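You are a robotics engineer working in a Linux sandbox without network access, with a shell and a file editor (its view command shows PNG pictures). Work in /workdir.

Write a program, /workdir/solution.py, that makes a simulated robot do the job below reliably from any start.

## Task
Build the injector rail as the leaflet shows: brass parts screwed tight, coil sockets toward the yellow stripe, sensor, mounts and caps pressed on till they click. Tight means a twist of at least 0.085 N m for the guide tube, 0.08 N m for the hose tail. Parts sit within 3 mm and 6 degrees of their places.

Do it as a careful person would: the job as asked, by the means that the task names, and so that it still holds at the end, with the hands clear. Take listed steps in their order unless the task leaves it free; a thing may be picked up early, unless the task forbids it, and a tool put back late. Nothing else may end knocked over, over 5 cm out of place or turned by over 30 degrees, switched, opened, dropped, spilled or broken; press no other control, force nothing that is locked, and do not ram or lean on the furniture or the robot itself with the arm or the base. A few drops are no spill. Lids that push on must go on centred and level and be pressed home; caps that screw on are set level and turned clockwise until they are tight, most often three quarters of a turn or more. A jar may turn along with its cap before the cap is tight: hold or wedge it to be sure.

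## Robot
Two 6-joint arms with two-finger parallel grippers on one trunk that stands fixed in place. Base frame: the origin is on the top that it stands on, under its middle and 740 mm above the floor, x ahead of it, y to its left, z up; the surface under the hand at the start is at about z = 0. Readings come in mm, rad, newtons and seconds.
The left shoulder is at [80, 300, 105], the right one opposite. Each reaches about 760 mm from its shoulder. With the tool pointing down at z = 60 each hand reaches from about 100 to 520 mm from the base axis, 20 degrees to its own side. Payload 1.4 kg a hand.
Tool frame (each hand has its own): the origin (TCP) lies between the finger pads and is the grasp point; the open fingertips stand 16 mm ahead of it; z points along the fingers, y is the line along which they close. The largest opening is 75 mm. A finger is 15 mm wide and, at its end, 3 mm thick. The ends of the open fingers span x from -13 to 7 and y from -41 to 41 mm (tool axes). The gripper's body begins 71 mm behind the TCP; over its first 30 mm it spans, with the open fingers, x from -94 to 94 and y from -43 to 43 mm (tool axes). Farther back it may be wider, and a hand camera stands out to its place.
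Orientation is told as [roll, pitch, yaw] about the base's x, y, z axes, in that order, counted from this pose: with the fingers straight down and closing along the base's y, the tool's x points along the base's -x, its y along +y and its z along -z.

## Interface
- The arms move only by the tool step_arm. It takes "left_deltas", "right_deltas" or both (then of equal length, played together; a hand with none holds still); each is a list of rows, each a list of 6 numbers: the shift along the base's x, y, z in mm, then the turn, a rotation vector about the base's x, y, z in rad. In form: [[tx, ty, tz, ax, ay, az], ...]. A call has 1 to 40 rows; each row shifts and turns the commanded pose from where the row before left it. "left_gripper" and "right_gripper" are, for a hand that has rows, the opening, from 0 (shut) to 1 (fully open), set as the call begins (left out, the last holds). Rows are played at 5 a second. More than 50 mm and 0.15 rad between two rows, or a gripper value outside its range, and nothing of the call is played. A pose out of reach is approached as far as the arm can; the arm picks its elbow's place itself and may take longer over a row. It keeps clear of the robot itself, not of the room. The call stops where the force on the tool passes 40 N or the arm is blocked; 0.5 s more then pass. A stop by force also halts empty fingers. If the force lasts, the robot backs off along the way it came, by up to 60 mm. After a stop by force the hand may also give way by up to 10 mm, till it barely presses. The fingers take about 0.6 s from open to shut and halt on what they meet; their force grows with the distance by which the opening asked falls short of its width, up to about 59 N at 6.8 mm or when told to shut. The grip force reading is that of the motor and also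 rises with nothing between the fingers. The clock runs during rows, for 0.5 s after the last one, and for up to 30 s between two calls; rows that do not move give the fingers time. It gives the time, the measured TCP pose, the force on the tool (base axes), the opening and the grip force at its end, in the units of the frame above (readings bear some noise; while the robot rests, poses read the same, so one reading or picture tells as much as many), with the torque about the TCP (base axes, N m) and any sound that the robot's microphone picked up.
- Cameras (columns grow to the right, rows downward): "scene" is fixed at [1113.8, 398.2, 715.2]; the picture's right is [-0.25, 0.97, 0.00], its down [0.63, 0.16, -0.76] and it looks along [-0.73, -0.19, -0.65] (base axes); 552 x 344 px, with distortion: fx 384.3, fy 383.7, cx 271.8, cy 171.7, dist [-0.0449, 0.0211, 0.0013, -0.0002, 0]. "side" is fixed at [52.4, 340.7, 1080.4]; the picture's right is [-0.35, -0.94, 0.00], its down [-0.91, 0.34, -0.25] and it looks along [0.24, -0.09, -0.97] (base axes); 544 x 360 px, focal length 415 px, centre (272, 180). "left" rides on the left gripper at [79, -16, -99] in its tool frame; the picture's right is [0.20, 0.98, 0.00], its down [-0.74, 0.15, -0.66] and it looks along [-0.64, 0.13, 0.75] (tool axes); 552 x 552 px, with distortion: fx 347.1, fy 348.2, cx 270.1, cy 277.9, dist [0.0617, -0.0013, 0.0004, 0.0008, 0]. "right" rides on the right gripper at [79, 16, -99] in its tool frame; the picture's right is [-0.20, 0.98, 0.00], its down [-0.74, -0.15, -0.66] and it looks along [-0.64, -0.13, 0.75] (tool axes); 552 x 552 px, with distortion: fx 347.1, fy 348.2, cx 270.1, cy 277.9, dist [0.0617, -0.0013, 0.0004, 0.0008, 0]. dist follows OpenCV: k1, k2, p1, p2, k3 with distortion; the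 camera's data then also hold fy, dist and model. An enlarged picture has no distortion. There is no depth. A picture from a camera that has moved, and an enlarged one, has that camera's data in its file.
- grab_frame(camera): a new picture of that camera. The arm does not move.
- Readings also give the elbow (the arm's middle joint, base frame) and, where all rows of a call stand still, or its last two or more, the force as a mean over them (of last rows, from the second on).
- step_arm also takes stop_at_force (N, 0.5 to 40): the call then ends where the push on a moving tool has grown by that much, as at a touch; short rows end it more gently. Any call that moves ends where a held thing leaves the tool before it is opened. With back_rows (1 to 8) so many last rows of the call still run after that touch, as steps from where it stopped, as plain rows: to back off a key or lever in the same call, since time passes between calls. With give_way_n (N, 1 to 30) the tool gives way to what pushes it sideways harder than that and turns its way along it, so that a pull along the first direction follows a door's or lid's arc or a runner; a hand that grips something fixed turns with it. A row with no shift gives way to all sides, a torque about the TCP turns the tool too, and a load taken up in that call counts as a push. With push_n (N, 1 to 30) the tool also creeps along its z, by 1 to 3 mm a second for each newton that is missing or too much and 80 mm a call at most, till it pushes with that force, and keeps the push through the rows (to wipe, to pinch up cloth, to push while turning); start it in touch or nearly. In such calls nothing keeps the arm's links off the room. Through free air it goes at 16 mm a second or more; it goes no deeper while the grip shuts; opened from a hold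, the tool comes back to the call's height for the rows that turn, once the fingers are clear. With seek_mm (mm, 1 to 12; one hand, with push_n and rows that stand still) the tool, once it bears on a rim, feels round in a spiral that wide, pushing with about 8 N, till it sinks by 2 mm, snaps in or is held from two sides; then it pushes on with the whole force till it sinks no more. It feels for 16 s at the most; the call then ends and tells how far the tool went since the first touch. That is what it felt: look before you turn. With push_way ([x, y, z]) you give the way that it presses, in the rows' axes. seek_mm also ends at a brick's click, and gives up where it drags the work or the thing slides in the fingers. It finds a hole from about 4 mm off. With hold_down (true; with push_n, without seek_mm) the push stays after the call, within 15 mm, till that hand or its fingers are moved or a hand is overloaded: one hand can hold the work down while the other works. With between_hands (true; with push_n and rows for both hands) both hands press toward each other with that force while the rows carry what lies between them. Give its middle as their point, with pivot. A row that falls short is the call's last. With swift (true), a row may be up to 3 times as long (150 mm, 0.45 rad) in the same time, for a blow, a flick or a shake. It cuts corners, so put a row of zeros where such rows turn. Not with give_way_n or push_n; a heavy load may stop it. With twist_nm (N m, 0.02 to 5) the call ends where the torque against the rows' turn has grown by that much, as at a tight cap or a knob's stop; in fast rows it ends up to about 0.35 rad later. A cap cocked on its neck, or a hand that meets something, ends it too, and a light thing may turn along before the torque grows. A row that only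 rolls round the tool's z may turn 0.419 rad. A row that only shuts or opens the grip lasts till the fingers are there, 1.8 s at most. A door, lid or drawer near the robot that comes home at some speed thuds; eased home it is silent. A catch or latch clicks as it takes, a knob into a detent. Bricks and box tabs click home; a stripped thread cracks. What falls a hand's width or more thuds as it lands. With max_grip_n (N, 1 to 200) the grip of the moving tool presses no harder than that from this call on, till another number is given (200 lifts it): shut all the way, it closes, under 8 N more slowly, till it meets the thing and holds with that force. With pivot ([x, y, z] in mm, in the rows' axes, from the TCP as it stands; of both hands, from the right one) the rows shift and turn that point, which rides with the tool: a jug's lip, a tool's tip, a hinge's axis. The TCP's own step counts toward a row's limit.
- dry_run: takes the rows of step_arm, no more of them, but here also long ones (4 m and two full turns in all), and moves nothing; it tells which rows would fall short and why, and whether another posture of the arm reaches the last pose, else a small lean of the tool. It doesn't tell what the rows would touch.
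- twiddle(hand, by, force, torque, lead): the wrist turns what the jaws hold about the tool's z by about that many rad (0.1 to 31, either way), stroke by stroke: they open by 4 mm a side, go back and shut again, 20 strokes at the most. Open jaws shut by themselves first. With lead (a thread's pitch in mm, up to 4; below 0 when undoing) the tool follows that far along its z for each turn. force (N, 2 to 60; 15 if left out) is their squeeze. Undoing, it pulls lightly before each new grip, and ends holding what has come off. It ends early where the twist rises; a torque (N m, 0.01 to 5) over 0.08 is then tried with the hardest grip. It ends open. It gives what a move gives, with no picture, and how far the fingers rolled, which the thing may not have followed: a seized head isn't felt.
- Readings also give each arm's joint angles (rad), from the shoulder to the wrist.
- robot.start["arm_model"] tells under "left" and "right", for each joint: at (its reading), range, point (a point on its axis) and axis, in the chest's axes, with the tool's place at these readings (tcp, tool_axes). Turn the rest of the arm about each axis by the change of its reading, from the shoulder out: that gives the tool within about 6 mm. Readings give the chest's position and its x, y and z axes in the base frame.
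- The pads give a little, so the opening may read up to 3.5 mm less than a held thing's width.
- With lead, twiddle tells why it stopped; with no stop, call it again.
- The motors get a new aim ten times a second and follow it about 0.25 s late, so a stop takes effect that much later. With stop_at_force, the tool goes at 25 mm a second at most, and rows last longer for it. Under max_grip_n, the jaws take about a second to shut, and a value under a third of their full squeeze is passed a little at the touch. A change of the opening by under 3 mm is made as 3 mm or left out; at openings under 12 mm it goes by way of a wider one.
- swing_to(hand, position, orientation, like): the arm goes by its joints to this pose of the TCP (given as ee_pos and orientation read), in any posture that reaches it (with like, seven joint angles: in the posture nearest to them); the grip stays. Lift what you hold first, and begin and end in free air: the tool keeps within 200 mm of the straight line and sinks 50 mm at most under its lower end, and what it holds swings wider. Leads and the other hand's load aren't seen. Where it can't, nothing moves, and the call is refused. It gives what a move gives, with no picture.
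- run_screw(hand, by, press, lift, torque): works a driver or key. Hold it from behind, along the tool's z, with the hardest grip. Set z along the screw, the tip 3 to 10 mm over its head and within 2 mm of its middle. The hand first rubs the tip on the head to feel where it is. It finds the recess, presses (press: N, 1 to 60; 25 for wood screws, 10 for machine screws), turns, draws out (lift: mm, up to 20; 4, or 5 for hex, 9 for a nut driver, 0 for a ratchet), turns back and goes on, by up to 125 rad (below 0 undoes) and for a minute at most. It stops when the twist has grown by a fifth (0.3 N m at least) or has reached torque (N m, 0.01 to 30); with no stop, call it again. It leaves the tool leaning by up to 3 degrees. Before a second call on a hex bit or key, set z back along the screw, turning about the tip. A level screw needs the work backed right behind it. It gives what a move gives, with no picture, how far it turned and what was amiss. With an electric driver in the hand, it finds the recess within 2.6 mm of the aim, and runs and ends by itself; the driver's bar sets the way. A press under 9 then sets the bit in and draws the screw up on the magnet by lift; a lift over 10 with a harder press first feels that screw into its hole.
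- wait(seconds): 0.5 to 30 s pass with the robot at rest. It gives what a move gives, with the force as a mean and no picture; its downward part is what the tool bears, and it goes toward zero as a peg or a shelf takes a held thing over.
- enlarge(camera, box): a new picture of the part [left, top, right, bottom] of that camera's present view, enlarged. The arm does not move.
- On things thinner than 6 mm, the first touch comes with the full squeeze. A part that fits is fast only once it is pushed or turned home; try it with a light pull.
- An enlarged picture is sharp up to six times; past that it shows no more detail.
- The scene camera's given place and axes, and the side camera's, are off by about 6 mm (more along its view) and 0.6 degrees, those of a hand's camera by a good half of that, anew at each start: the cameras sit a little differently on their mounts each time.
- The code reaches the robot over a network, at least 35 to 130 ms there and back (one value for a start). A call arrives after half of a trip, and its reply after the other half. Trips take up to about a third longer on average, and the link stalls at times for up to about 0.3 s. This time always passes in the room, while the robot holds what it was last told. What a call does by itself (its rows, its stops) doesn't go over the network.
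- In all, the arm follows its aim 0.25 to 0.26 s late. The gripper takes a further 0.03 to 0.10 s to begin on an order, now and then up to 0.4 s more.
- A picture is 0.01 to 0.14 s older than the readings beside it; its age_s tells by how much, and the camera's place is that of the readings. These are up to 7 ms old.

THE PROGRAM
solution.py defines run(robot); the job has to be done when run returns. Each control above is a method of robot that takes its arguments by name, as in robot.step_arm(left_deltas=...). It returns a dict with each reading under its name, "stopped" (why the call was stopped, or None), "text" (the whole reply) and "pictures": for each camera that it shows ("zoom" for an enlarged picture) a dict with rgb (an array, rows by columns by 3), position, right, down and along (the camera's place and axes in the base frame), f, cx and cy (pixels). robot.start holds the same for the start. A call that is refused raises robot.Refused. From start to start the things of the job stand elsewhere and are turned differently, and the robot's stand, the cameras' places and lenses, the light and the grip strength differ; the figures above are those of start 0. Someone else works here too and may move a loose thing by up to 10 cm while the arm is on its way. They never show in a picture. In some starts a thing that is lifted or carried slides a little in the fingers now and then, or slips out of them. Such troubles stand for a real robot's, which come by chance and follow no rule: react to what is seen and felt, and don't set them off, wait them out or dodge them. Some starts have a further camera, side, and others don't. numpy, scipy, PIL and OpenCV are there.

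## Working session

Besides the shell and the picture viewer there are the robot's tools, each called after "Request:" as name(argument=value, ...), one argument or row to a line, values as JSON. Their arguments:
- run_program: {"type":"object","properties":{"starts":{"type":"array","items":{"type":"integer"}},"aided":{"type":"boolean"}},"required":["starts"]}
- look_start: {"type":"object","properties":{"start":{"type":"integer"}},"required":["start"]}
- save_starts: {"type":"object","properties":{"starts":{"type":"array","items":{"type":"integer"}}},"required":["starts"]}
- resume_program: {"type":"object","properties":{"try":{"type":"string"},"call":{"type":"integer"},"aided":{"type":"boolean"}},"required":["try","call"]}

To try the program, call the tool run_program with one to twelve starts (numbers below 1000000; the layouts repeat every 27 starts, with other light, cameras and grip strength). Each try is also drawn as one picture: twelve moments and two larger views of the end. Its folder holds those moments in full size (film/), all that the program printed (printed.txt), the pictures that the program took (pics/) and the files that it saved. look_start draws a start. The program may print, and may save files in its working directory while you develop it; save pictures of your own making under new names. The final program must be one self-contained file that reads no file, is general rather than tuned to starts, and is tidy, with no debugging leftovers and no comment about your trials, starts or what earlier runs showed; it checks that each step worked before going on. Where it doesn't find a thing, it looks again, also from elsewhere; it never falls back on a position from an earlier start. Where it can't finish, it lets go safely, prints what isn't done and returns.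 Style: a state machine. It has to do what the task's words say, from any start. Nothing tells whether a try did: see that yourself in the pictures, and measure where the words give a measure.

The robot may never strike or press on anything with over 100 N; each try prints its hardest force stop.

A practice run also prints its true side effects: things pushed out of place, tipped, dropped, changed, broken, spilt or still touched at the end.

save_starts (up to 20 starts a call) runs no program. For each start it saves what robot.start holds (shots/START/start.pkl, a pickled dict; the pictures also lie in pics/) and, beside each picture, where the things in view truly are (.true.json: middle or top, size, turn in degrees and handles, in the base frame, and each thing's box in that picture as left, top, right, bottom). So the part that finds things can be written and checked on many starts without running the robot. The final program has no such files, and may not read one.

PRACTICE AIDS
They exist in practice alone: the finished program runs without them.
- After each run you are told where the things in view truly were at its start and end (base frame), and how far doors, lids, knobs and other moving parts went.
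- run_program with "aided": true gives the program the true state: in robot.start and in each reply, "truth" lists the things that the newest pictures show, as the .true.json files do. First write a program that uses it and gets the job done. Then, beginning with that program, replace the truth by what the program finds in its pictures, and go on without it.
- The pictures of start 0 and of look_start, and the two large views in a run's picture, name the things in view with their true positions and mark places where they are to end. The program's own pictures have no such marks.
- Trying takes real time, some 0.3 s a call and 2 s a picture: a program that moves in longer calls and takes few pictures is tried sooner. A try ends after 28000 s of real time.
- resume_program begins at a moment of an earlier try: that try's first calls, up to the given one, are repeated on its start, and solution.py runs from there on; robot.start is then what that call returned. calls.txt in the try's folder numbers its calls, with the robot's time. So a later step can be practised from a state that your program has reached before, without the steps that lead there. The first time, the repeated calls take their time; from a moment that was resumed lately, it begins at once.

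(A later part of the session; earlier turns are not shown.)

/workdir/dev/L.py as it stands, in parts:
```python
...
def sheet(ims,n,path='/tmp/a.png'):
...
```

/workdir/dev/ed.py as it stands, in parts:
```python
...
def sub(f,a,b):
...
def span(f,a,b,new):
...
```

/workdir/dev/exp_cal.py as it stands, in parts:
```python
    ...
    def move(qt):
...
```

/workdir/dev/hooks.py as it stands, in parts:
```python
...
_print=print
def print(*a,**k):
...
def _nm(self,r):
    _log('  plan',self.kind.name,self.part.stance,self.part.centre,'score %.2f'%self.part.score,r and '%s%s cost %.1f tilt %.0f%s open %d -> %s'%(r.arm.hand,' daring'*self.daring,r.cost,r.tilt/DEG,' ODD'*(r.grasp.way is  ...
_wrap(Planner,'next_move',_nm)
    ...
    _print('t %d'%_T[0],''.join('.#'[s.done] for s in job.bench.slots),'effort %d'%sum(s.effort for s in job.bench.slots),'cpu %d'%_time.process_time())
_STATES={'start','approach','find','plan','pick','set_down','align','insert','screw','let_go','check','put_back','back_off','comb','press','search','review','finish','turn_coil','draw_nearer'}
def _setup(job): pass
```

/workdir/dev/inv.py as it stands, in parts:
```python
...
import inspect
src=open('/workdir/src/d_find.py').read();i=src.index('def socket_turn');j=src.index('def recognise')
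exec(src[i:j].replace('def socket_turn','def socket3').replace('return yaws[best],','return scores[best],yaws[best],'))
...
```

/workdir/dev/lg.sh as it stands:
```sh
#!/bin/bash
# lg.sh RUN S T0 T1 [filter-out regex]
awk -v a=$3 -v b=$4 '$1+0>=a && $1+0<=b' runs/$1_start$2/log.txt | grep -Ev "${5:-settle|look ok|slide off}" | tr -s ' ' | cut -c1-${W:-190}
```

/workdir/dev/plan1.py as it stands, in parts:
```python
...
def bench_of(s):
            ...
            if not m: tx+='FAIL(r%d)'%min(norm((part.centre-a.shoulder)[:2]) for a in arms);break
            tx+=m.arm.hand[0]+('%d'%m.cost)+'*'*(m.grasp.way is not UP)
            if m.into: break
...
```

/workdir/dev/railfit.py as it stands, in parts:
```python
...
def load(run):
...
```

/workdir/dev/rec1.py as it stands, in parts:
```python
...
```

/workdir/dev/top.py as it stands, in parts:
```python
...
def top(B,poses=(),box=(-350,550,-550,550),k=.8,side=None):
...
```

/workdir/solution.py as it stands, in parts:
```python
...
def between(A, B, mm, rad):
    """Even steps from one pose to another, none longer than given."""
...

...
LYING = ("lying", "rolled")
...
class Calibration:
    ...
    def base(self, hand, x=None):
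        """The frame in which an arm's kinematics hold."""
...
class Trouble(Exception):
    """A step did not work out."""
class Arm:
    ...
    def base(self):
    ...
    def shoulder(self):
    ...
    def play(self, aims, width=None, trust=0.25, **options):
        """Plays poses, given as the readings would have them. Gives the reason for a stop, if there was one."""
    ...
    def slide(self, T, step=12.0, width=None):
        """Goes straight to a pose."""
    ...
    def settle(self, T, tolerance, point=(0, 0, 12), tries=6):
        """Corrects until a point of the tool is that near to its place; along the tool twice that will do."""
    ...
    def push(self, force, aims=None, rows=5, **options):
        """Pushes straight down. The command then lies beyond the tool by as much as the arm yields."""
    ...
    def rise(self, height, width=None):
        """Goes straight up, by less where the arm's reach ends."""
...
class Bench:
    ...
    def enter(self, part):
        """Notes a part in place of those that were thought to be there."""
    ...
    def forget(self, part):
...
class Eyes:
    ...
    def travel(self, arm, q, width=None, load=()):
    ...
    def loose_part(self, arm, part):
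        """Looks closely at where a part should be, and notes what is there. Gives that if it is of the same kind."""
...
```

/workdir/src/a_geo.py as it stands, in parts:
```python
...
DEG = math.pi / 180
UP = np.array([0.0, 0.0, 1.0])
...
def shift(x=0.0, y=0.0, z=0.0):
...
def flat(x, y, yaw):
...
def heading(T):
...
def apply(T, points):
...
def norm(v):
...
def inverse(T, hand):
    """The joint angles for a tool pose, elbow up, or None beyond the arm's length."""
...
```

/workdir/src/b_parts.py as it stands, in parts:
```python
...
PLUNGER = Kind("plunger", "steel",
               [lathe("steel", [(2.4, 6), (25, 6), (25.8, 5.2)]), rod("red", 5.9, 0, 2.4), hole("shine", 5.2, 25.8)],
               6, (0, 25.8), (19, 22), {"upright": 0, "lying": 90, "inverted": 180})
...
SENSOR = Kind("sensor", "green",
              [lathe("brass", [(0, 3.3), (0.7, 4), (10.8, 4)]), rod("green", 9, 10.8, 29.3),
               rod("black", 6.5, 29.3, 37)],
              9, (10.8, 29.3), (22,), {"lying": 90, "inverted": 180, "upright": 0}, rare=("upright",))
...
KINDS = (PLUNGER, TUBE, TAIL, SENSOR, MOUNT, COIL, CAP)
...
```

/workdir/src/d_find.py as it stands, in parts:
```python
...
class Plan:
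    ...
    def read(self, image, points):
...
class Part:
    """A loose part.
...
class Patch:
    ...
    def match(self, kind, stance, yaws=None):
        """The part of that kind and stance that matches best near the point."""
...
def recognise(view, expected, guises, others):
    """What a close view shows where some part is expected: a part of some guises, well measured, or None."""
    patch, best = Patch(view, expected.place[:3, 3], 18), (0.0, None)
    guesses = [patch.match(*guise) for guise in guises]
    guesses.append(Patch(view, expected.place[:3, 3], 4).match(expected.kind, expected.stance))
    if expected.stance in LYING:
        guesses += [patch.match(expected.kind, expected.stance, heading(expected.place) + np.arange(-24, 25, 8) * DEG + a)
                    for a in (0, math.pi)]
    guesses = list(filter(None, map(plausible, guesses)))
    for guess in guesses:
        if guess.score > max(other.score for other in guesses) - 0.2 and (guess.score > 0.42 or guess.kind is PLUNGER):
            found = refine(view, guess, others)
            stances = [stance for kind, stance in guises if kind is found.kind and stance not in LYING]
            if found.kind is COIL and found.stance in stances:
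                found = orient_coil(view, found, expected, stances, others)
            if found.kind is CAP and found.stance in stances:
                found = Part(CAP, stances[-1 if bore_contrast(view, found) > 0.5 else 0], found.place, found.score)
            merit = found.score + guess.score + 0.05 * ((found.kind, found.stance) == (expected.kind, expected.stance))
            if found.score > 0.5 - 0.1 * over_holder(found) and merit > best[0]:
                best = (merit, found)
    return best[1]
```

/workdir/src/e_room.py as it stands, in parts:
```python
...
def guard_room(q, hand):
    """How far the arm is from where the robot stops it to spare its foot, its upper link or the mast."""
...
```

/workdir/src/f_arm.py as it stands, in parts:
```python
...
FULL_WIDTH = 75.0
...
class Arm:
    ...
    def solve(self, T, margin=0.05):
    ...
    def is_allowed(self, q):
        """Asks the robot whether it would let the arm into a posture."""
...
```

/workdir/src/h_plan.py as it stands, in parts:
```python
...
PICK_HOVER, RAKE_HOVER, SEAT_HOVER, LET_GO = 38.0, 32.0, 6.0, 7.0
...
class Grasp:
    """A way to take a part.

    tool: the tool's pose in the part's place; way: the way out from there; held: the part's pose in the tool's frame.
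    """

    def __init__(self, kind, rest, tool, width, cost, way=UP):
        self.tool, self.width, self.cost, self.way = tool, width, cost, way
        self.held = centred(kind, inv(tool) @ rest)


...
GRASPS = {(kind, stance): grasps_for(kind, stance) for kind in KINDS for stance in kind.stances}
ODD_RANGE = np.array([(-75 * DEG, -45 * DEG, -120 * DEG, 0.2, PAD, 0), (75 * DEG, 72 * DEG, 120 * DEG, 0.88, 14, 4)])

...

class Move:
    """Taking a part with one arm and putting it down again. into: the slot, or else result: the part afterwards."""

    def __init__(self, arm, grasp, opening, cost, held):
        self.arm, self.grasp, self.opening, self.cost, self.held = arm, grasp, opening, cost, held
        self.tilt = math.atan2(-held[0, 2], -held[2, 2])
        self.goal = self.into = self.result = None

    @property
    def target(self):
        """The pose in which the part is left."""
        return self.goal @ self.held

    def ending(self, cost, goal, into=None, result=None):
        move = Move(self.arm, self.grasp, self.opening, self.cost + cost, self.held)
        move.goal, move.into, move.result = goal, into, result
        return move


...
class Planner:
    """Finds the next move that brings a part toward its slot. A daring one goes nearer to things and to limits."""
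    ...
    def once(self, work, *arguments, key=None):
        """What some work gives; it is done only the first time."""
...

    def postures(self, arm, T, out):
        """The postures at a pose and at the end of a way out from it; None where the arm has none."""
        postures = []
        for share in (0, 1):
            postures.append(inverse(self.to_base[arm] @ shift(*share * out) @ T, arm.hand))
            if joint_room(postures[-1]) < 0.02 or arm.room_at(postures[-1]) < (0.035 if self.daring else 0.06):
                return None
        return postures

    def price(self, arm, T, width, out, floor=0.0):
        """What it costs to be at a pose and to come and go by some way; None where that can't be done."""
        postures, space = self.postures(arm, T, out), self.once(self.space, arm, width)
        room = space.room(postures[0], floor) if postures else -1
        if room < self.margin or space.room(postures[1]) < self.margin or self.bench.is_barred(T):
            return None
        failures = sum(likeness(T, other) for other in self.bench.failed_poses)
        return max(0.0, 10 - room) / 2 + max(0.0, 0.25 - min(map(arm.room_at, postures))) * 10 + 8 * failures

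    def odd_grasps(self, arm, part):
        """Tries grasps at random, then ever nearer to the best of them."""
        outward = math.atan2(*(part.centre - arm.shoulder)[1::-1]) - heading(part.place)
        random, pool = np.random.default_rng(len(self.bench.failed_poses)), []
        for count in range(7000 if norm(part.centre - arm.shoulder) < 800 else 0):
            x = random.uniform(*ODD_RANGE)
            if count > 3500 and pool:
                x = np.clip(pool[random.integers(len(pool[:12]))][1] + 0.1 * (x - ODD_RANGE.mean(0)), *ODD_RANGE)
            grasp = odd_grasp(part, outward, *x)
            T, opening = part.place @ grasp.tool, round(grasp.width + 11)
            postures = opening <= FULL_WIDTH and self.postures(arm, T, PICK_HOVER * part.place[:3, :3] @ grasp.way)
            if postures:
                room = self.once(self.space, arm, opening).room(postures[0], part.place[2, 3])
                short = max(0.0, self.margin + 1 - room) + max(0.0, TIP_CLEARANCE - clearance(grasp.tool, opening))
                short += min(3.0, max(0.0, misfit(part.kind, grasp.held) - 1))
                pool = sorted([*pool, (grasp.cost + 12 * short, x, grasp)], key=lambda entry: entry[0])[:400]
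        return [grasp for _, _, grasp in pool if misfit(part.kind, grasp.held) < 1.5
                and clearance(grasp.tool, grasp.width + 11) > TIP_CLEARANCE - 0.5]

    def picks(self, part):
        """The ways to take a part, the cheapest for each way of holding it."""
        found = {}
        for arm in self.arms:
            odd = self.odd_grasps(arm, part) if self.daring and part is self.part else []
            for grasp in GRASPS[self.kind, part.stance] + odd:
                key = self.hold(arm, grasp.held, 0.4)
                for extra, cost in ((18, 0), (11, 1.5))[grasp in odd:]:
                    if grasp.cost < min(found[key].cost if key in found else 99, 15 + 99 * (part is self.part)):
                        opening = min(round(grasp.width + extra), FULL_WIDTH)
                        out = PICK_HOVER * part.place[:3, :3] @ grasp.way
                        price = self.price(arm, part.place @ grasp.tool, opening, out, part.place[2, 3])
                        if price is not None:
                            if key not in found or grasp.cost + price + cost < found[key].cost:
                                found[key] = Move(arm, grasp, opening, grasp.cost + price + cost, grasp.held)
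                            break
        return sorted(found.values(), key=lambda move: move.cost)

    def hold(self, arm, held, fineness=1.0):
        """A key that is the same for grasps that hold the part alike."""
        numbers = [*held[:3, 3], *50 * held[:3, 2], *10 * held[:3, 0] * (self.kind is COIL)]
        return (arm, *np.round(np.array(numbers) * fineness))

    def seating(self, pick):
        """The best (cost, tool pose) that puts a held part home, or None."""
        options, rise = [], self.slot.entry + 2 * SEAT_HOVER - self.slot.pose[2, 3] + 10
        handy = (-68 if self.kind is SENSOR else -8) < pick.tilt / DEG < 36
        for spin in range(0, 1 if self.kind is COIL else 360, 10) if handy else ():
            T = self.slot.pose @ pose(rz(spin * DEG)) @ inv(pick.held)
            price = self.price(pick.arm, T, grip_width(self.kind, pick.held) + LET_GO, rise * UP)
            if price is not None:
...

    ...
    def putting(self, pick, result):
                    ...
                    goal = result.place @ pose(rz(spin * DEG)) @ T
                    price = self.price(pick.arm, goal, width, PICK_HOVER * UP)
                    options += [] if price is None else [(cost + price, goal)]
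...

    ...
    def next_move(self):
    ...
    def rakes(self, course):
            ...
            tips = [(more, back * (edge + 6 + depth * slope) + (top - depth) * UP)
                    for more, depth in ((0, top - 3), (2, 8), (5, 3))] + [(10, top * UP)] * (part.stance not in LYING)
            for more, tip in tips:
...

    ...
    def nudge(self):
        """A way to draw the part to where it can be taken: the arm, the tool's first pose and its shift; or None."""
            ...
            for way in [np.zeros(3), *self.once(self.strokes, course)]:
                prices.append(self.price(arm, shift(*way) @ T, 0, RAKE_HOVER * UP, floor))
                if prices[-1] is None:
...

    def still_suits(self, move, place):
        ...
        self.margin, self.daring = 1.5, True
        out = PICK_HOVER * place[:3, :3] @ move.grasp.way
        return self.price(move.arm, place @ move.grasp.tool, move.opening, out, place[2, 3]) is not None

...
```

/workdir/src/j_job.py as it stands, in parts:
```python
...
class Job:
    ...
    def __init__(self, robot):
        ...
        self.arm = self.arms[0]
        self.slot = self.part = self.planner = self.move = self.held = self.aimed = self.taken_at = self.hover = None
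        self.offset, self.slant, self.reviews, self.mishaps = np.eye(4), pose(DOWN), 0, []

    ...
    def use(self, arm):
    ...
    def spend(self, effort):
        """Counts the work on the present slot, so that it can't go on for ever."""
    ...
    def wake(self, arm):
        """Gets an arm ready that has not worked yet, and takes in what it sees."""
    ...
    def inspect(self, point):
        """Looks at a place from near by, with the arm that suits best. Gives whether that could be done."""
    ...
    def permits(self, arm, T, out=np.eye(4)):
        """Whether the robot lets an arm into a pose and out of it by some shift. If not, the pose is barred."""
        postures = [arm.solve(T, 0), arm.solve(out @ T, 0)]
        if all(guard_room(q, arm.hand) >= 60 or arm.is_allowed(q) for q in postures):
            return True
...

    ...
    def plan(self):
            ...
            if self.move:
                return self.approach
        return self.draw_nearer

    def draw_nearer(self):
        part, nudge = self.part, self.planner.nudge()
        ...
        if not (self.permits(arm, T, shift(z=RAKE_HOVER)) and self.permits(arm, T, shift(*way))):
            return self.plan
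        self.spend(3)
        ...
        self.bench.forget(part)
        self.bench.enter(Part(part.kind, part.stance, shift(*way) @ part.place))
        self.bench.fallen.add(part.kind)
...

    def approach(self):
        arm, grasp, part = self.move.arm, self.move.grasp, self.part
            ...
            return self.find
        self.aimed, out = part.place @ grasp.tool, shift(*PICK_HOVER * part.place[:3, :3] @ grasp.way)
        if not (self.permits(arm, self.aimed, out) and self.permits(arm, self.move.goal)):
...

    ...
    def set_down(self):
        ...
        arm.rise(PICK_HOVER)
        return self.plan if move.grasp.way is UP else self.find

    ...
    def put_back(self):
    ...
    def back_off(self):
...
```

```bash
cd /workdir && cp -r src dev/src_ctx10 && python - <<'E'
exec(open('dev/ed.py').read())
sub('d_find.py','''        guesses += [patch.match(expected.kind, expected.stance, heading(expected.place) + np.arange(-24, 25, 8) * DEG + a)
                    for a in (0, math.pi)]''','''        quarter = heading(expected.place) + np.arange(-40, 41, 8) * DEG
        guesses += [patch.match(expected.kind, expected.stance, quarter + k * math.pi / 2) for k in range(4)]''')
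sub('j_job.py','if all(guard_room(q, arm.hand) >= 60 or arm.is_allowed(q) for q in postures):','if all(q is not None and (guard_room(q, arm.hand) >= 60 or arm.is_allowed(q)) for q in postures):')
# odd grasps out
span('h_plan.py','ODD_RANGE = ','class Move:','\n\n')
span('h_plan.py','    def odd_grasps','    def hold(','''    def picks(self, part):
        """The ways to take a part, the cheapest for each way of holding it."""
        found = {}
        for arm, grasp in itertools.product(self.arms, GRASPS[self.kind, part.stance]):
            key = self.hold(arm, grasp.held, 0.4)
            for extra, cost in ((18, 0), (11, 1.5)):
                if grasp.cost < min(found[key].cost if key in found else 99, 15 + 99 * (part is self.part)):
                    opening = min(round(grasp.width + extra), FULL_WIDTH)
                    price = self.price(arm, part.place @ grasp.tool, opening, PICK_HOVER, part.place[2, 3])
                    if price is not None:
                        if key not in found or grasp.cost + price + cost < found[key].cost:
                            found[key] = Move(arm, grasp, opening, grasp.cost + price + cost, grasp.held)
                        break
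        return sorted(found.values(), key=lambda move: move.cost)

''')
sub('h_plan.py','''    """A way to take a part.

    tool: the tool's pose in the part's place; way: the way out from there; held: the part's pose in the tool's frame.
    """

    def __init__(self, kind, rest, tool, width, cost, way=UP):
        self.tool, self.width, self.cost, self.way = tool, width, cost, way''','''    """A way to take a part. tool: the tool's pose in the part's place; held: the part's pose in the tool's frame."""

    def __init__(self, kind, rest, tool, width, cost):
        self.tool, self.width, self.cost = tool, width, cost''')
sub('h_plan.py','''    def postures(self, arm, T, out):
        """The postures at a pose and at the end of a way out from it; None where the arm has none."""
        postures = []
        for share in (0, 1):
            postures.append(inverse(self.to_base[arm] @ shift(*share * out) @ T, arm.hand))''','''    def postures(self, arm, T, rise):
        """The postures at a pose and some way above it; None where the arm has none."""
        postures = []
        for z in (0, rise):
            postures.append(inverse(self.to_base[arm] @ shift(z=z) @ T, arm.hand))''')
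sub('h_plan.py','''    def price(self, arm, T, width, out, floor=0.0):
        """What it costs to be at a pose and to come and go by some way; None where that can't be done."""
        postures, space = self.postures(arm, T, out), self.once(self.space, arm, width)''','''    def price(self, arm, T, width, rise, floor=0.0):
        """What it costs to come down to a pose from some way above it; None where that can't be done."""
        postures, space = self.postures(arm, T, rise), self.once(self.space, arm, width)''')
sub('h_plan.py','+ LET_GO, rise * UP)','+ LET_GO, rise)')
sub('h_plan.py','goal, width, PICK_HOVER * UP)','goal, width, PICK_HOVER)')
sub('h_plan.py','0, RAKE_HOVER * UP, floor)','0, RAKE_HOVER, floor)')
sub('h_plan.py','''        out = PICK_HOVER * place[:3, :3] @ move.grasp.way
        return self.price(move.arm, place @ move.grasp.tool, move.opening, out, place[2, 3]) is not None''','''        return self.price(move.arm, place @ move.grasp.tool, move.opening, PICK_HOVER, place[2, 3]) is not None''')
sub('j_job.py','self.aimed, out = part.place @ grasp.tool, shift(*PICK_HOVER * part.place[:3, :3] @ grasp.way)','self.aimed, out = part.place @ grasp.tool, shift(z=PICK_HOVER)')
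sub('j_job.py','return self.plan if move.grasp.way is UP else self.find','return self.plan')
sub('j_job.py','shift(*way) @ part.place))','shift(*way) @ part.place, seen_from=900))')
sub('./dev/hooks.py',"' ODD'*(r.grasp.way is not UP)","''")
E
grep -n "\.way\b\|odd" src/*.py; sed -i "s/+'\*'\*(m.grasp.way is not UP)//" dev/plan1.py; ls runs/030_start3/*update*; sed -n 75,86p src/h_plan.py
```

```text
runs/030_start3/d_0054_update17.pkl
runs/030_start3/d_0067_update1.pkl
runs/030_start3/d_0121_update15.pkl
runs/030_start3/d_0134_update1.pkl
runs/030_start3/d_0164_update1.pkl
runs/030_start3/d_0187_update1.pkl
runs/030_start3/d_0192_update1.pkl
runs/030_start3/d_0223_update1.pkl
runs/030_start3/d_0228_update1.pkl
runs/030_start3/d_0266_update1.pkl
runs/030_start3/d_0271_update1.pkl
runs/030_start3/d_0303_update1.pkl
runs/030_start3/d_0307_update1.pkl
runs/030_start3/d_0342_update1.pkl
                (0, 12, -12, 22, -22, 32, -32), range(len(kind.grips))):
            spread_of_pads = (kind.radius * abs(math.sin(skew * DEG)) + 4.8) / math.cos(skew * DEG)
            low, high = kind.body[0] + spread_of_pads, kind.body[1] - spread_of_pads
            if low < high and not (k and (lean or skew)):
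                R = rx(lean * DEG) @ rz((spin + skew) * DEG) @ ry(-tilt * DEG) @ DOWN
                cost = abs(tilt) / 15 + abs(lean) / 3 + (skew / 7) ** 2 + k / 2
                height = kind.grips[k] if kind.length > 30 or abs(tilt) > 35 else kind.grips[k] - 4
                height = max((low + high) / 2, min(height, high - 3)) if skew else height
                options = (plain_grasp(kind, stance, cost + more / 2, R, height + more, skew * DEG)
                           for more in (0, 2, 4, 6) if not more or height + more < high + 2)
                grasps.append(next(filter(None, options), None))
    else:
```

```bash
cd /workdir && sed -n 92,104p src/h_plan.py; cat > dev/far4.py <<'E'
import sys;A=sys.argv[1:];sys.argv=sys.argv[:1];__name__='x'
exec(open('/workdir/dev/top.py').read());exec(open('/workdir/dev/plan1.py').read().split('\n',1)[1])
def bench_from(f):
    B,arms=bench_of(84);d=pickle.load(open(f,'rb'));B.calibration.x,B.calibration.P,B.leaflet=d['x'],d['P'],d['leaflet'];B.calibration.stated=d['stated'];B.parts=[Part(KINDS[p[0]],*p[1:]) for p in d['parts']];return B,arms
ims=[]
F=['runs/030_start3/d_0134_update1.pkl']+sorted(glob.glob('runs/029_start84/d_*_update1.pkl'))[8:9]+sorted(glob.glob('runs/025_start30/d_*_update1.pkl'))[-1:]
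for f in F:
  for k,st,xy,yaw in [(PLUNGER,'upright',(30,-345),0),(SENSOR,'lying',(-254,-330),1)]:
    B,arms=bench_from(f);p=next((p for p in B.parts if p.kind is k and norm(p.centre[:2]-xy)<20),None)
    if p is None: p=Part(k,st,flat(*xy,yaw));B.parts.append(p)
    t0=time.time();P=Planner(B,arms,p,next(x for x in B.slots if x.kind is k),True);m=P.next_move();n=None if m else P.nudge()
    print(f[5:17],k.name,p.centre,[norm((p.centre-a.shoulder)[:2]).round() for a in arms],len(P.picks(p)),m and m.cost,'%.1fs'%(time.time()-t0),n and (n[0].hand,apply(n[1],(0,0,16))-p.place[:3,3],n[1][:3,2],n[2]))
    if n: ims.append(top(B,[(n[0],n[0].solve(n[1],0),0),(n[0],n[0].solve(shift(*n[2])@n[1],0),0)],k=.4))
print([a.shoulder for a in arms])
sheet(ims,3)
E
python dev/far4.py
```

```text
            grasps.append(plain_grasp(kind, stance, abs(tilt) / 5 + k + awkward, R, heights[k]))
    return sorted(filter(None, grasps), key=lambda grasp: grasp.cost)


GRASPS = {(kind, stance): grasps_for(kind, stance) for kind in KINDS for stance in kind.stances}


class Move:
    """Taking a part with one arm and putting it down again. into: the slot, or else result: the part afterwards."""

    def __init__(self, arm, grasp, opening, cost, held):
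        self.arm, self.grasp, self.opening, self.cost, self.held = arm, grasp, opening, cost, held
        self.tilt = math.atan2(-held[0, 2], -held[2, 2])Traceback (most recent call last):
  File "/workdir/dev/far4.py", line 12, in <module>
    print(f[5:17],k.name,p.centre,[norm((p.centre-a.shoulder)[:2]).round() for a in arms],len(P.picks(p)),m and m.cost,'%.1fs'%(time.time()-t0),n and (n[0].hand,apply(n[1],(0,0,16))-p.place[:3,3],n[1][:3,2],n[2]))
                                   ^^^^^^^^^^^^^^^^^^^^^^^^^^^^^^^^^^^^^
AttributeError: 'float' object has no attribute 'round'
```

View /tmp/a.png

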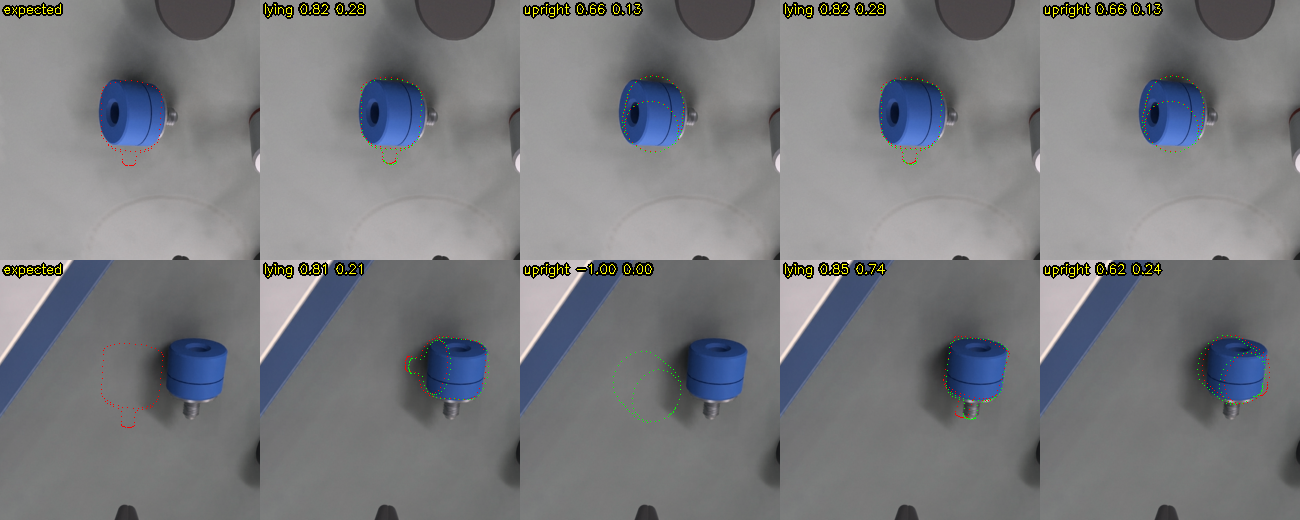

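```bash
cd /workdir && sed -i 's/\[norm((p.centre-a.shoulder)\[:2\]).round() for/[round(norm((p.centre-a.shoulder)[:2])) for/' dev/far4.py && python dev/far4.py; sed -n 105,183p src/a_geo.py
```

```text
030_start3/d plunger [  35.26 -345.02   12.93] [785, 775] 0 None 1.7s ('right', array([ 0.  ,  0.  , 25.85]), array([ 0.14, -0.93, -0.35]), array([-20.  ,  34.64,   0.  ]))
030_start3/d sensor [-254.84 -333.03    9.  ] [910, 682] 0 None 4.6s ('right', array([  5.9 , -33.48,   3.  ]), array([ 0.13, -0.75, -0.64]), array([-17.36,  98.48,   0.  ]))
029_start84/ plunger [  40.79 -334.63   14.28] [773, 768] 0 None 2.4s ('left', array([ 0.  ,  0.  , 25.85]), array([-0.16, -0.94, -0.3 ]), array([91.93, 77.13,  0.  ]))
029_start84/ sensor [-252.62 -334.08    9.  ] [908, 684] 0 None 4.8s ('right', array([  5.82, -33.01,   3.  ]), array([ 0.13, -0.75, -0.64]), array([-17.36,  98.48,   0.  ]))
025_start30/ plunger [  30.   -345.     12.93] [785, 772] 0 None 1.9s ('right', array([ 0.  ,  0.  , 25.85]), array([ 0.14, -0.93, -0.35]), array([-20.  ,  34.64,   0.  ]))
025_start30/ sensor [-254. -330.    9.] [905, 680] 2 12.932949752331812 0.1s None
[array([282.73, 398.28, 102.28]), array([-313.12,  346.96,  106.64])]
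def spread(mm, degrees):
    """The covariance of a pose from its standard deviations."""
    return np.diag(np.concatenate([np.ones(3) * mm, np.ones(3) * degrees * DEG]) ** 2)


def norm(v):
    return float(np.linalg.norm(v))


def angle(a, b):
    return math.acos(np.clip(np.dot(a, b) / norm(a) / norm(b), -1, 1))


def wrap(a):
    return (a + math.pi) % (2 * math.pi) - math.pi


# ---------------------------------------------------------------- kinematics

DOWN = np.diag([-1.0, 1.0, -1.0])
SIDE = {"left": 1, "right": -1}
UPPER_ARM, FOREARM, FOREARM_BEND, WRIST_LINK = 264.0, 252.24, 0.2402, 74.0
WRIST_TO_TCP = np.array([44.0, 0.0, 166.3])
JOINT_LOW = np.array([-2.58, -1.536, 0.035, -1.536, -1.536, -2.059])
JOINT_HIGH = np.array([2.58, 2.059, 3.054, 1.536, 1.536, 2.059])


def arm_base(hand):
    return np.array([60.0, 300.0 * SIDE[hand], 105.0])


def skeleton(q, hand):
    """Shoulder, elbow, wrist pitch and wrist yaw joints, and the tool's pose."""
    c, s = math.cos(q[0]), math.sin(q[0])
    pitch = q[1] + q[2] + q[3]
    r, z, joints = 20.0, 105.0, []
    for length, a in ((0, 0), (UPPER_ARM, q[1]), (FOREARM, q[1] + q[2] - FOREARM_BEND), (WRIST_LINK, pitch)):
        r, z = r + length * math.sin(a), z + length * math.cos(a)
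        joints.append((60 + r * c, 300 * SIDE[hand] + r * s, z))
    R = rz(q[0]) @ ry(pitch) @ rx(-q[4]) @ rz(-q[5])
    return joints, pose(R, R @ WRIST_TO_TCP + joints[3])


def forward(q, hand):
    return skeleton(q, hand)[1]


def inverse(T, hand):
    """The joint angles for a tool pose, elbow up, or None beyond the arm's length."""
    R = T[:3, :3]
    wrist = T[:3, 3] - R @ WRIST_TO_TCP - arm_base(hand)
    swing = math.atan2(wrist[1], wrist[0])
    A = rz(-swing) @ R
    yaw = math.asin(min(1.0, max(-1.0, A[1, 2])))
    pitch = math.atan2(A[0, 2], A[2, 2]) % (2 * math.pi)
    B = (ry(pitch) @ rx(-yaw)).T @ A
    r = math.hypot(wrist[0], wrist[1]) - 20 - WRIST_LINK * math.sin(pitch)
    z = wrist[2] - WRIST_LINK * math.cos(pitch)
    c = (r * r + z * z - UPPER_ARM ** 2 - FOREARM ** 2) / (2 * UPPER_ARM * FOREARM)
    if abs(c) > 1:
        return None
    bend = math.acos(c)
    shoulder = math.atan2(r, z) - math.atan2(FOREARM * math.sin(bend), UPPER_ARM + FOREARM * c)
    elbow = bend + FOREARM_BEND
    return np.array([swing, shoulder, elbow, pitch - shoulder - elbow, yaw, -math.atan2(B[1, 0], B[0, 0])])


def joint_room(q):
    """How far the joint nearest to its end still is from it."""
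    if q is None:
        return -1.0
    return min((q - JOINT_LOW).min(), (JOINT_HIGH - q).min(), q[2] - FOREARM_BEND - 0.1)


def read_pose(reading, hand):
    roll, pitch, yaw = reading[hand + "_orientation"]
    return pose(rz(yaw) @ ry(pitch) @ rx(roll) @ DOWN, reading[hand + "_ee_pos"])
```

```bash
cd /workdir && python - <<'E'
exec(open('dev/ed.py').read())
span('j_job.py','    def draw_nearer','    def approach','''    def reach_behind(self):
        self.spend(1)
        part, self.nudge = self.part, self.planner.nudge()
        if self.nudge is None:
            part.setbacks += 1
            raise Trouble("no way to take the " + part.kind.name)
        arm, T, way = self.nudge
        part.setbacks = 0
        if not arm.awake:
            self.wake(arm)
            return self.find
        if not (self.permits(arm, T, shift(z=RAKE_HOVER)) and self.permits(arm, T, shift(*way))):
            return self.plan
        self.eyes.travel(self.use(arm), arm.solve(shift(z=RAKE_HOVER) @ T, 0), 0)
        arm.settle(shift(z=RAKE_HOVER) @ T, 2.0, tries=3)
        self.part = self.eyes.loose_part(arm, part) or part
        self.planner = Planner(self.bench, [arm], self.part, self.slot, True)
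        return self.reach_behind if norm(self.part.centre - part.centre) > 3.5 else self.draw_nearer

    def draw_nearer(self):
        self.spend(2)
        part, (arm, T, way) = self.part, self.nudge
        self.bench.failed_poses.append(T)
        arm.slide(shift(z=6) @ T, 6)
        arm.settle(shift(z=6) @ T, 1.5, tries=3)
        arm.push(2, rows=6)
        arm.play(between(arm.command, shift(*way @ arm.base[:3, :3]) @ arm.command, 4, 1))
        self.bench.forget(part)
        self.bench.enter(Part(part.kind, part.stance, shift(*way) @ part.place, seen_from=900))
        self.bench.fallen.add(part.kind)
        arm.rise(PICK_HOVER)
        return self.find

''')
sub('j_job.py','''                return self.approach
        return self.draw_nearer''','''                return self.approach
        return self.reach_behind''')
sub('j_job.py','''        self.slot = self.part = self.planner = self.move = self.held = self.aimed = self.taken_at = self.hover = None
''','''        self.slot = self.part = self.planner = self.move = self.nudge = None
        self.held = self.aimed = self.taken_at = self.hover = None
''')
sub('h_plan.py',''' + [(10, top * UP)] * (part.stance not in LYING)''',''' + [(10, top * UP)]''')
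sub('./dev/hooks.py',"'draw_nearer'}","'draw_nearer','reach_behind'}")
E
cat > dev/nudge.py <<'E'

# ---- far part practice: the real flow, but only for the parts at given places
_FAR={3:[(PLUNGER,(33,-343)),(SENSOR,(-254,-332))],7:[(SENSOR,(-249,-170))]}
def _practice(job):
    B=job.bench;state=job.start
    while state!=job.choose_slot: state=state()
    lay=3 if job.arms[0].shoulder[0]>200 else 7
    for kind,xy in _FAR[lay]:
        job.slot=next(s for s in B.slots if s.kind is kind);job.inspect(np.array([*xy,10.]))
        others=[p.centre for p in B.parts if p.kind is kind and norm(p.centre[:2]-xy)>30 and p.score>.45];state=job.find
        while state not in(job.align,job.finish) and job.slot.effort<45:
            for p in B.parts:
                if p.kind is kind and any(norm(p.centre-c)<20 for c in others): p.setbacks=9
            try: state=state()
            except Exception as e: print('T',e);job.put_back();job.back_off();state=job.find
        _print(kind.name,state.__name__,'effort',job.slot.effort,'t',_T[0])
        while state not in(job.choose_slot,job.find,job.search): state=state()
def _setup(job):
    if 'truth' in job.robot.start: job.run=lambda:_practice(job)
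E
cat src/*.py dev/hooks.py dev/nudge.py > solution.py && python -c "import solution" && (python dev/rec1.py /tmp/new.pkl '029_*' '030_*' > /tmp/rec_new.txt 2>&1 &)
```

```text
(no output)
```

Request:
run_program(
  starts=[3,30,84,7],
  aided=true,
)

```text
start 3: the program ran to its end; ended at 640 s after 356 calls; force stops 0; side effects: none; picture: runs/031_start3/film.png
truly, at the start (base frame, mm): plunger middle [557.0, -221.0, 13.0], turned -95.0 degrees; injector coil middle [174.0, 228.0, 14.0], turned 94.0 degrees; plunger middle [304.0, -142.0, 13.0], turned 97.0 degrees; injector coil middle [420.0, 165.0, 14.0], turned 163.0 degrees; plunger middle [490.0, -128.0, 13.0], turned 68.0 degrees; injector coil middle [230.0, 99.0, 14.0], turned 178.0 degrees; plunger middle [769.0, -39.0, 13.0], turned -108.0 degrees; injector coil middle [191.0, 16.0, 14.0], turned 142.0 degrees; guide tube middle [427.0, 95.0, 10.0], turned -14.0 degrees; coil cap middle [301.0, 75.0, 8.0], turned -39.0 degrees; guide tube middle [257.0, 185.0, 10.0], turned 58.0 degrees; coil cap middle [714.0, -43.0, 8.0], turned 1.0 degrees; guide tube middle [323.0, -93.0, 10.0], turned -32.0 degrees; coil cap middle [396.0, -129.0, 8.0], turned -171.0 degrees; guide tube middle [169.0, -67.0, 10.0], turned 81.0 degrees; coil cap middle [687.0, 147.0, 8.0], turned 66.0 degrees
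truly, at the end (base frame, mm): plunger middle [557.0, -221.0, 13.0], turned -95.0 degrees; injector coil middle [174.0, 228.0, 14.0], turned 94.0 degrees; plunger middle [304.0, -142.0, 13.0], turned 97.0 degrees; injector coil middle [420.0, 165.0, 14.0], turned 163.0 degrees; plunger middle [490.0, -128.0, 13.0], turned 68.0 degrees; injector coil middle [230.0, 99.0, 14.0], turned 178.0 degrees; plunger middle [755.0, -29.0, 6.0], turned -125.0 degrees; injector coil middle [191.0, 16.0, 14.0], turned 142.0 degrees; guide tube middle [427.0, 95.0, 10.0], turned -14.0 degrees; coil cap middle [301.0, 75.0, 8.0], turned -39.0 degrees; guide tube middle [257.0, 185.0, 10.0], turned 58.0 degrees; coil cap middle [706.0, -41.0, 8.0], turned 1.0 degrees; guide tube middle [323.0, -93.0, 10.0], turned -32.0 degrees; coil cap middle [396.0, -129.0, 8.0], turned -171.0 degrees; guide tube middle [169.0, -67.0, 10.0], turned 81.0 degrees; coil cap middle [687.0, 147.0, 8.0], turned 66.0 degrees
plunger g effort 46.0 t 327.9
sensor g effort 13.700000000000001 t 452.4
CRASH ~~~~^^
  File "solution.py", line 2744, in g
    r=f(self)
  File "solution.py", line 2562, in press
    self.spend(5)
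    ~~~~~~~~~~^^^
  File "solution.py", line 2148, in spend
    raise Trouble("too many attempts at the " + self.slot.kind.name)
<run_path>.Trouble: too many attempts at the sensor

t 640 .................... effort 107 cpu 118

start 30: the program ran to its end; ended at 540 s after 302 calls; force stops 0; side effects: none; picture: runs/031_start30/film.png
truly, at the start (base frame, mm): plunger middle [557.0, -221.0, 13.0], turned -95.0 degrees; injector coil middle [174.0, 228.0, 14.0], turned 94.0 degrees; plunger middle [304.0, -142.0, 13.0], turned 97.0 degrees; injector coil middle [420.0, 165.0, 14.0], turned 163.0 degrees; plunger middle [490.0, -128.0, 13.0], turned 68.0 degrees; injector coil middle [230.0, 99.0, 14.0], turned 178.0 degrees; plunger middle [769.0, -39.0, 13.0], turned -108.0 degrees; injector coil middle [191.0, 16.0, 14.0], turned 142.0 degrees; guide tube middle [427.0, 95.0, 10.0], turned -14.0 degrees; coil cap middle [301.0, 75.0, 8.0], turned -39.0 degrees; guide tube middle [257.0, 185.0, 10.0], turned 58.0 degrees; coil cap middle [714.0, -43.0, 8.0], turned 1.0 degrees; guide tube middle [323.0, -93.0, 10.0], turned -32.0 degrees; coil cap middle [396.0, -129.0, 8.0], turned -171.0 degrees; guide tube middle [169.0, -67.0, 10.0], turned 81.0 degrees; coil cap middle [687.0, 147.0, 8.0], turned 66.0 degrees
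truly, at the end (base frame, mm): plunger middle [557.0, -221.0, 13.0], turned -95.0 degrees; injector coil middle [174.0, 228.0, 14.0], turned 94.0 degrees; plunger middle [304.0, -142.0, 13.0], turned 97.0 degrees; injector coil middle [420.0, 165.0, 14.0], turned 163.0 degrees; plunger middle [489.0, -28.0, 51.0], turned 140.0 degrees; injector coil middle [230.0, 99.0, 14.0], turned 178.0 degrees; plunger middle [751.0, -37.0, 6.0], turned -98.0 degrees; injector coil middle [191.0, 16.0, 14.0], turned 142.0 degrees; guide tube middle [427.0, 95.0, 10.0], turned -14.0 degrees; coil cap middle [301.0, 75.0, 8.0], turned -39.0 degrees; guide tube middle [257.0, 185.0, 10.0], turned 58.0 degrees; coil cap middle [703.0, -42.0, 8.0], turned 5.0 degrees; guide tube middle [323.0, -93.0, 10.0], turned -32.0 degrees; coil cap middle [396.0, -129.0, 8.0], turned -171.0 degrees; guide tube middle [169.0, -67.0, 10.0], turned 81.0 degrees; coil cap middle [687.0, 147.0, 8.0], turned 66.0 degrees
plunger g effort 27.700000000000003 t 302.4
sensor g effort 12.7 t 436.6
t 539 #.........#......... effort 60 cpu 90

start 84: the program ran to its end; ended at 623 s after 346 calls; force stops 0; side effects: none; picture: runs/031_start84/film.png
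truly, at the start (base frame, mm): plunger middle [557.0, -221.0, 13.0], turned -95.0 degrees; injector coil middle [174.0, 228.0, 14.0], turned 94.0 degrees; plunger middle [304.0, -142.0, 13.0], turned 97.0 degrees; injector coil middle [420.0, 165.0, 14.0], turned 163.0 degrees; plunger middle [490.0, -128.0, 13.0], turned 68.0 degrees; injector coil middle [230.0, 99.0, 14.0], turned 178.0 degrees; plunger middle [769.0, -39.0, 13.0], turned -108.0 degrees; injector coil middle [191.0, 16.0, 14.0], turned 142.0 degrees; guide tube middle [427.0, 95.0, 10.0], turned -14.0 degrees; coil cap middle [301.0, 75.0, 8.0], turned -39.0 degrees; guide tube middle [257.0, 185.0, 10.0], turned 58.0 degrees; coil cap middle [714.0, -43.0, 8.0], turned 1.0 degrees; guide tube middle [323.0, -93.0, 10.0], turned -32.0 degrees; coil cap middle [396.0, -129.0, 8.0], turned -171.0 degrees; guide tube middle [169.0, -67.0, 10.0], turned 81.0 degrees; coil cap middle [687.0, 147.0, 8.0], turned 66.0 degrees
truly, at the end (base frame, mm): plunger middle [557.0, -221.0, 13.0], turned -95.0 degrees; injector coil middle [174.0, 228.0, 14.0], turned 94.0 degrees; plunger middle [304.0, -142.0, 13.0], turned 97.0 degrees; injector coil middle [420.0, 165.0, 14.0], turned 163.0 degrees; plunger middle [490.0, -128.0, 13.0], turned 68.0 degrees; injector coil middle [230.0, 99.0, 14.0], turned 178.0 degrees; plunger middle [752.0, -34.0, 6.0], turned -111.0 degrees; injector coil middle [191.0, 16.0, 14.0], turned 142.0 degrees; guide tube middle [427.0, 95.0, 10.0], turned -14.0 degrees; coil cap middle [301.0, 75.0, 8.0], turned -39.0 degrees; guide tube middle [257.0, 185.0, 10.0], turned 58.0 degrees; coil cap middle [714.0, -43.0, 8.0], turned 1.0 degrees; guide tube middle [323.0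, -93.0, 10.0], turned -32.0 degrees; coil cap middle [396.0, -129.0, 8.0], turned -171.0 degrees; guide tube middle [169.0, -67.0, 10.0], turned 81.0 degrees; coil cap middle [687.0, 147.0, 8.0], turned 66.0 degrees
plunger g effort 48.699999999999996 t 304.4
sensor g effort 13.700000000000001 t 430.4
t 623 ..........#......... effort 105 cpu 116

start 7: the program ran to its end; ended at 280 s after 152 calls; force stops 0; side effects: none; picture: runs/031_start7/film.png
truly, at the start (base frame, mm): plunger middle [512.0, -155.0, 13.0], turned -26.0 degrees; injector coil middle [483.0, 362.0, 14.0], turned -97.0 degrees; plunger middle [447.0, 182.0, 13.0], turned 136.0 degrees; injector coil middle [400.0, 375.0, 14.0], turned 57.0 degrees; plunger middle [384.0, -154.0, 13.0], turned 131.0 degrees; injector coil middle [400.0, 599.0, 14.0], turned -63.0 degrees; plunger middle [142.0, -177.0, 13.0], turned -37.0 degrees; injector coil middle [377.0, 464.0, 14.0], turned -122.0 degrees; guide tube middle [132.0, 418.0, 10.0], turned -163.0 degrees; coil cap middle [504.0, 120.0, 8.0], turned 57.0 degrees; guide tube middle [275.0, 167.0, 10.0], turned 54.0 degrees; coil cap middle [244.0, 86.0, 8.0], turned 144.0 degrees; guide tube middle [445.0, 265.0, 10.0], turned -100.0 degrees; coil cap middle [401.0, -102.0, 8.0], turned -8.0 degrees; guide tube middle [558.0, 480.0, 10.0], turned 63.0 degrees; coil cap middle [204.0, 17.0, 8.0], turned -149.0 degrees
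truly, at the end (base frame, mm): plunger middle [512.0, -155.0, 13.0], turned -26.0 degrees; injector coil middle [483.0, 362.0, 14.0], turned -97.0 degrees; plunger middle [447.0, 182.0, 13.0], turned 136.0 degrees; injector coil middle [400.0, 375.0, 14.0], turned 57.0 degrees; plunger middle [384.0, -154.0, 13.0], turned 131.0 degrees; injector coil middle [400.0, 599.0, 14.0], turned -63.0 degrees; plunger middle [142.0, -177.0, 13.0], turned -37.0 degrees; injector coil middle [377.0, 464.0, 14.0], turned -122.0 degrees; guide tube middle [132.0, 418.0, 10.0], turned -163.0 degrees; coil cap middle [504.0, 120.0, 8.0], turned 57.0 degrees; guide tube middle [275.0, 167.0, 10.0], turned 54.0 degrees; coil cap middle [244.0, 86.0, 8.0], turned 144.0 degrees; guide tube middle [445.0, 265.0, 10.0], turned -100.0 degrees; coil cap middle [401.0, -102.0, 8.0], turned -8.0 degrees; guide tube middle [558.0, 480.0, 10.0], turned 63.0 degrees; coil cap middle [204.0, 17.0, 8.0], turned -149.0 degrees
sensor g effort 5.1 t 242.3
t 279 ..........#......... effort 12 cpu 72
```

```bash
cd /workdir && dev/lg.sh 031 3 450 560 "look ok" | head -70
```

```text
 452.4 slide off [ 1.2 2.7 -10.1]
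 452.4 held ['0.67', '0.47'] w16.5 was p[-16. 0. 32.6] ax[ 45.1 -0. -35.4] now p[-15.3 0.1 32.3] ax[ 45. -1.5 -35.4]
 452.4 amend cost 1.5 tilt -52 -> slot
 452.4 ALIGN #218 
 460.7 held ['0.66', '0.47'] w16.5 was p[-15.3 0.1 32.3] ax[ 45. -1.5 -35.4] now p[-16.1 0.6 31.9] ax[ 45.2 -2. -35.1]
 465.2 settle 0.5
 465.2 held ['0.64', '0.47'] w16.5 was p[-16.1 0.6 31.9] ax[ 45.2 -2. -35.1] now p[-16.4 0.9 31.7] ax[ 45.1 -2.2 -35.3]
 466.2 slide off [ 0. -0.1 -4. ]
 470.3 settle 1.3
 470.3 foot [ 0.7 0.1 14.1] ax [-0.2 -0.1]
 470.3 INSERT #233 
 472.3 #234 step_arm {'push_n': 3} F [ 3.3 -3.1 2.7] M [-11. 0. 0.] w 16.5 tcp [537.9 -48.1 76.4] | 
 474.3 #235 step_arm {'push_n': 3} F [ 2.3 -2.3 3.5] M [-9. 9. 0.] w 16.5 tcp [538.1 -48.1 75.9] | 
 477.2 #236 step_arm {'push_n': 6, 'seek_mm': 4} F [ 0.6 0. -0.9] M [ 0. -2. -1.] w 16.5 tcp [538.9 -49.4 68.7] | the right tool went since the first touch: [-0.6, -0.2, -7.2] stopped in row
 479.3 #237 step_arm {'push_n': 3} F [11. -2.5 3.2] M [-19. 5. 3.] w 16.5 tcp [539.1 -48.9 67.4] | 
 479.3 foot [ 1.7 -1.4 -2.4] ax [-4.1 0.3]
 479.3 LET_GO #237 
 482.8 slide off [ 0.2 0.5 -13.4]
 483.8 settle 3.4
 483.8 CHECK #241 sensor -104
 483.8 seated sensor p[ 0.3 -0.1 2.5] ax[-0.1 -0.9 57.3] yaw -1.8 sup 0.92 len 53
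 483.8 PRESS #242 
 489.2 settle 1.9
 492.2 settle 1.2
 493.6 #248 step_arm {'push_n': 5} F [7. 4.8 4.2] M [-3. 7. -1.] w 0.0 tcp [524.8 -40.3 87.5] | 
 495.2 #249 step_arm {'push_n': 11} F [4.1 4.3 6.9] M [-2. 10. -5.] w 0.0 tcp [525.6 -40.6 86.6] | 
 496.6 #250 step_arm {'push_n': 17} F [-1.6 0. 10.9] M [ 1. 5. -3.] w 0.0 tcp [525.6 -39.8 85.4] | 
 498.0 #251 step_arm {'push_n': 23} F [-5.9 -1.9 14.8] M [ 1. -4. -8.] w 0.0 tcp [525.4 -39.7 84.2] | 
 499.4 #252 step_arm {'push_n': 28} F [-11. -3.9 20. ] M [ 14. -13. -6.] w 0.0 tcp [525.4 -39.7 83.4] | 
 500.8 #253 step_arm {'push_n': 30} F [-14.7 -6.2 24.4] M [ 18. -17. -13.] w 0.0 tcp [525.2 -39.1 80.5] | 
 502.8 slide off [ -0.2 -0.5 -30.3]
 504.4 slide off [ -1.7 0.3 -29.1]
 506.1 slide off [ 1.1 0.7 -3.9]
 506.1 settle 4.1
 506.1 CHECK #256 sensor -104
 506.1 seated sensor p[ 0. -0.3 -0.2] ax[-0.7 3.8 57.2] yaw 2.2 sup 0.84 len 71
 506.1 PRESS #257 
 508.2 settle 2.8
 510.6 slide off [-0.2 -0.6 4.3]
 512.2 settle 1.6
 513.6 #264 step_arm {'push_n': 5} F [9.3 4.3 3.8] M [-12. 5. 5.] w 0.0 tcp [528.4 -41.7 83.1] | 
 515.1 #265 step_arm {'push_n': 11} F [-1.8 -0.6 6.7] M [-6. 5. -4.] w 0.0 tcp [531.5 -42.4 81.4] | 
 516.5 #266 step_arm {'push_n': 17} F [-3.3 -2.4 11.3] M [ -3. -14. -4.] w 0.0 tcp [531.8 -41. 80.5] | 
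 517.9 #267 step_arm {'push_n': 23} F [-3.8 -1.6 16.6] M [-9. -8. -8.] w 0.0 tcp [531.7 -40.7 79.8] | 
 519.3 #268 step_arm {'push_n': 28} F [-9.7 -4.5 20.2] M [ -6. -10. -5.] w 0.0 tcp [531.6 -40.8 78.7] | 
 520.7 #269 step_arm {'push_n': 30} F [-14.1 -6.3 23.1] M [ -5. -15. -8.] w 0.0 tcp [531.8 -40.6 74. ] | 
 522.7 slide off [ -0.9 -0.1 -28.6]
 524.3 slide off [ -1. 2.3 -28.1]
 525.9 slide off [ -3.7 1.9 -10.8]
 525.9 settle 11.9
 525.9 CHECK #272 sensor -104
 525.9 seated sensor p[ 0.5 -0.2 0.4] ax[-0.5 0.9 57.3] yaw 2.3 sup 0.84 len 72
 525.9 PRESS #273 
 536.1 settle 2.0
 538.5 settle 1.0
 540.0 #280 step_arm {'push_n': 5} F [11.3 -6.9 4.3] M [ 8. 13. -2.] w 0.0 tcp [525.9 -32.9 96.6] | 
 541.5 #281 step_arm {'push_n': 11} F [ 2.8 -2. 6.9] M [-3. -3. 0.] w 0.0 tcp [527. -34. 94.6] | 
 542.9 #282 step_arm {'push_n': 17} F [0.2 0.9 9.7] M [10. 15. -2.] w 0.0 tcp [526.9 -34.2 93.4] | 
 544.3 #283 step_arm {'push_n': 23} F [-1.5 2.4 16.2] M [ 7. 8. -5.] w 0.0 tcp [526.5 -34.3 91.9] | 
 545.7 #284 step_arm {'push_n': 28} F [-8.1 4.8 19.6] M [15. 6. 5.] w 0.0 tcp [526.3 -34.3 90.9] | 
 547.1 #285 step_arm {'push_n': 30} F [-13.9 9.8 22.6] M [17. 13. 5.] w 0.0 tcp [526.3 -34.1 90. ] | 
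 549.1 slide off [ 0.2 -0.6 -30.9]
 550.8 slide off [ 1. 1.3 -27.9]
 552.4 slide off [ 2.1 3.1 -12.1]
 552.4 settle 13.0
 552.4 CHECK #288 sensor -104
 552.4 seated sensor p[ 0.1 -0.7 0.6] ax[ 0.3 0.9 57.3] yaw -7.1 sup 0.89 len 66
 552.4 PRESS #289 
 555.6 settle 2.8
```

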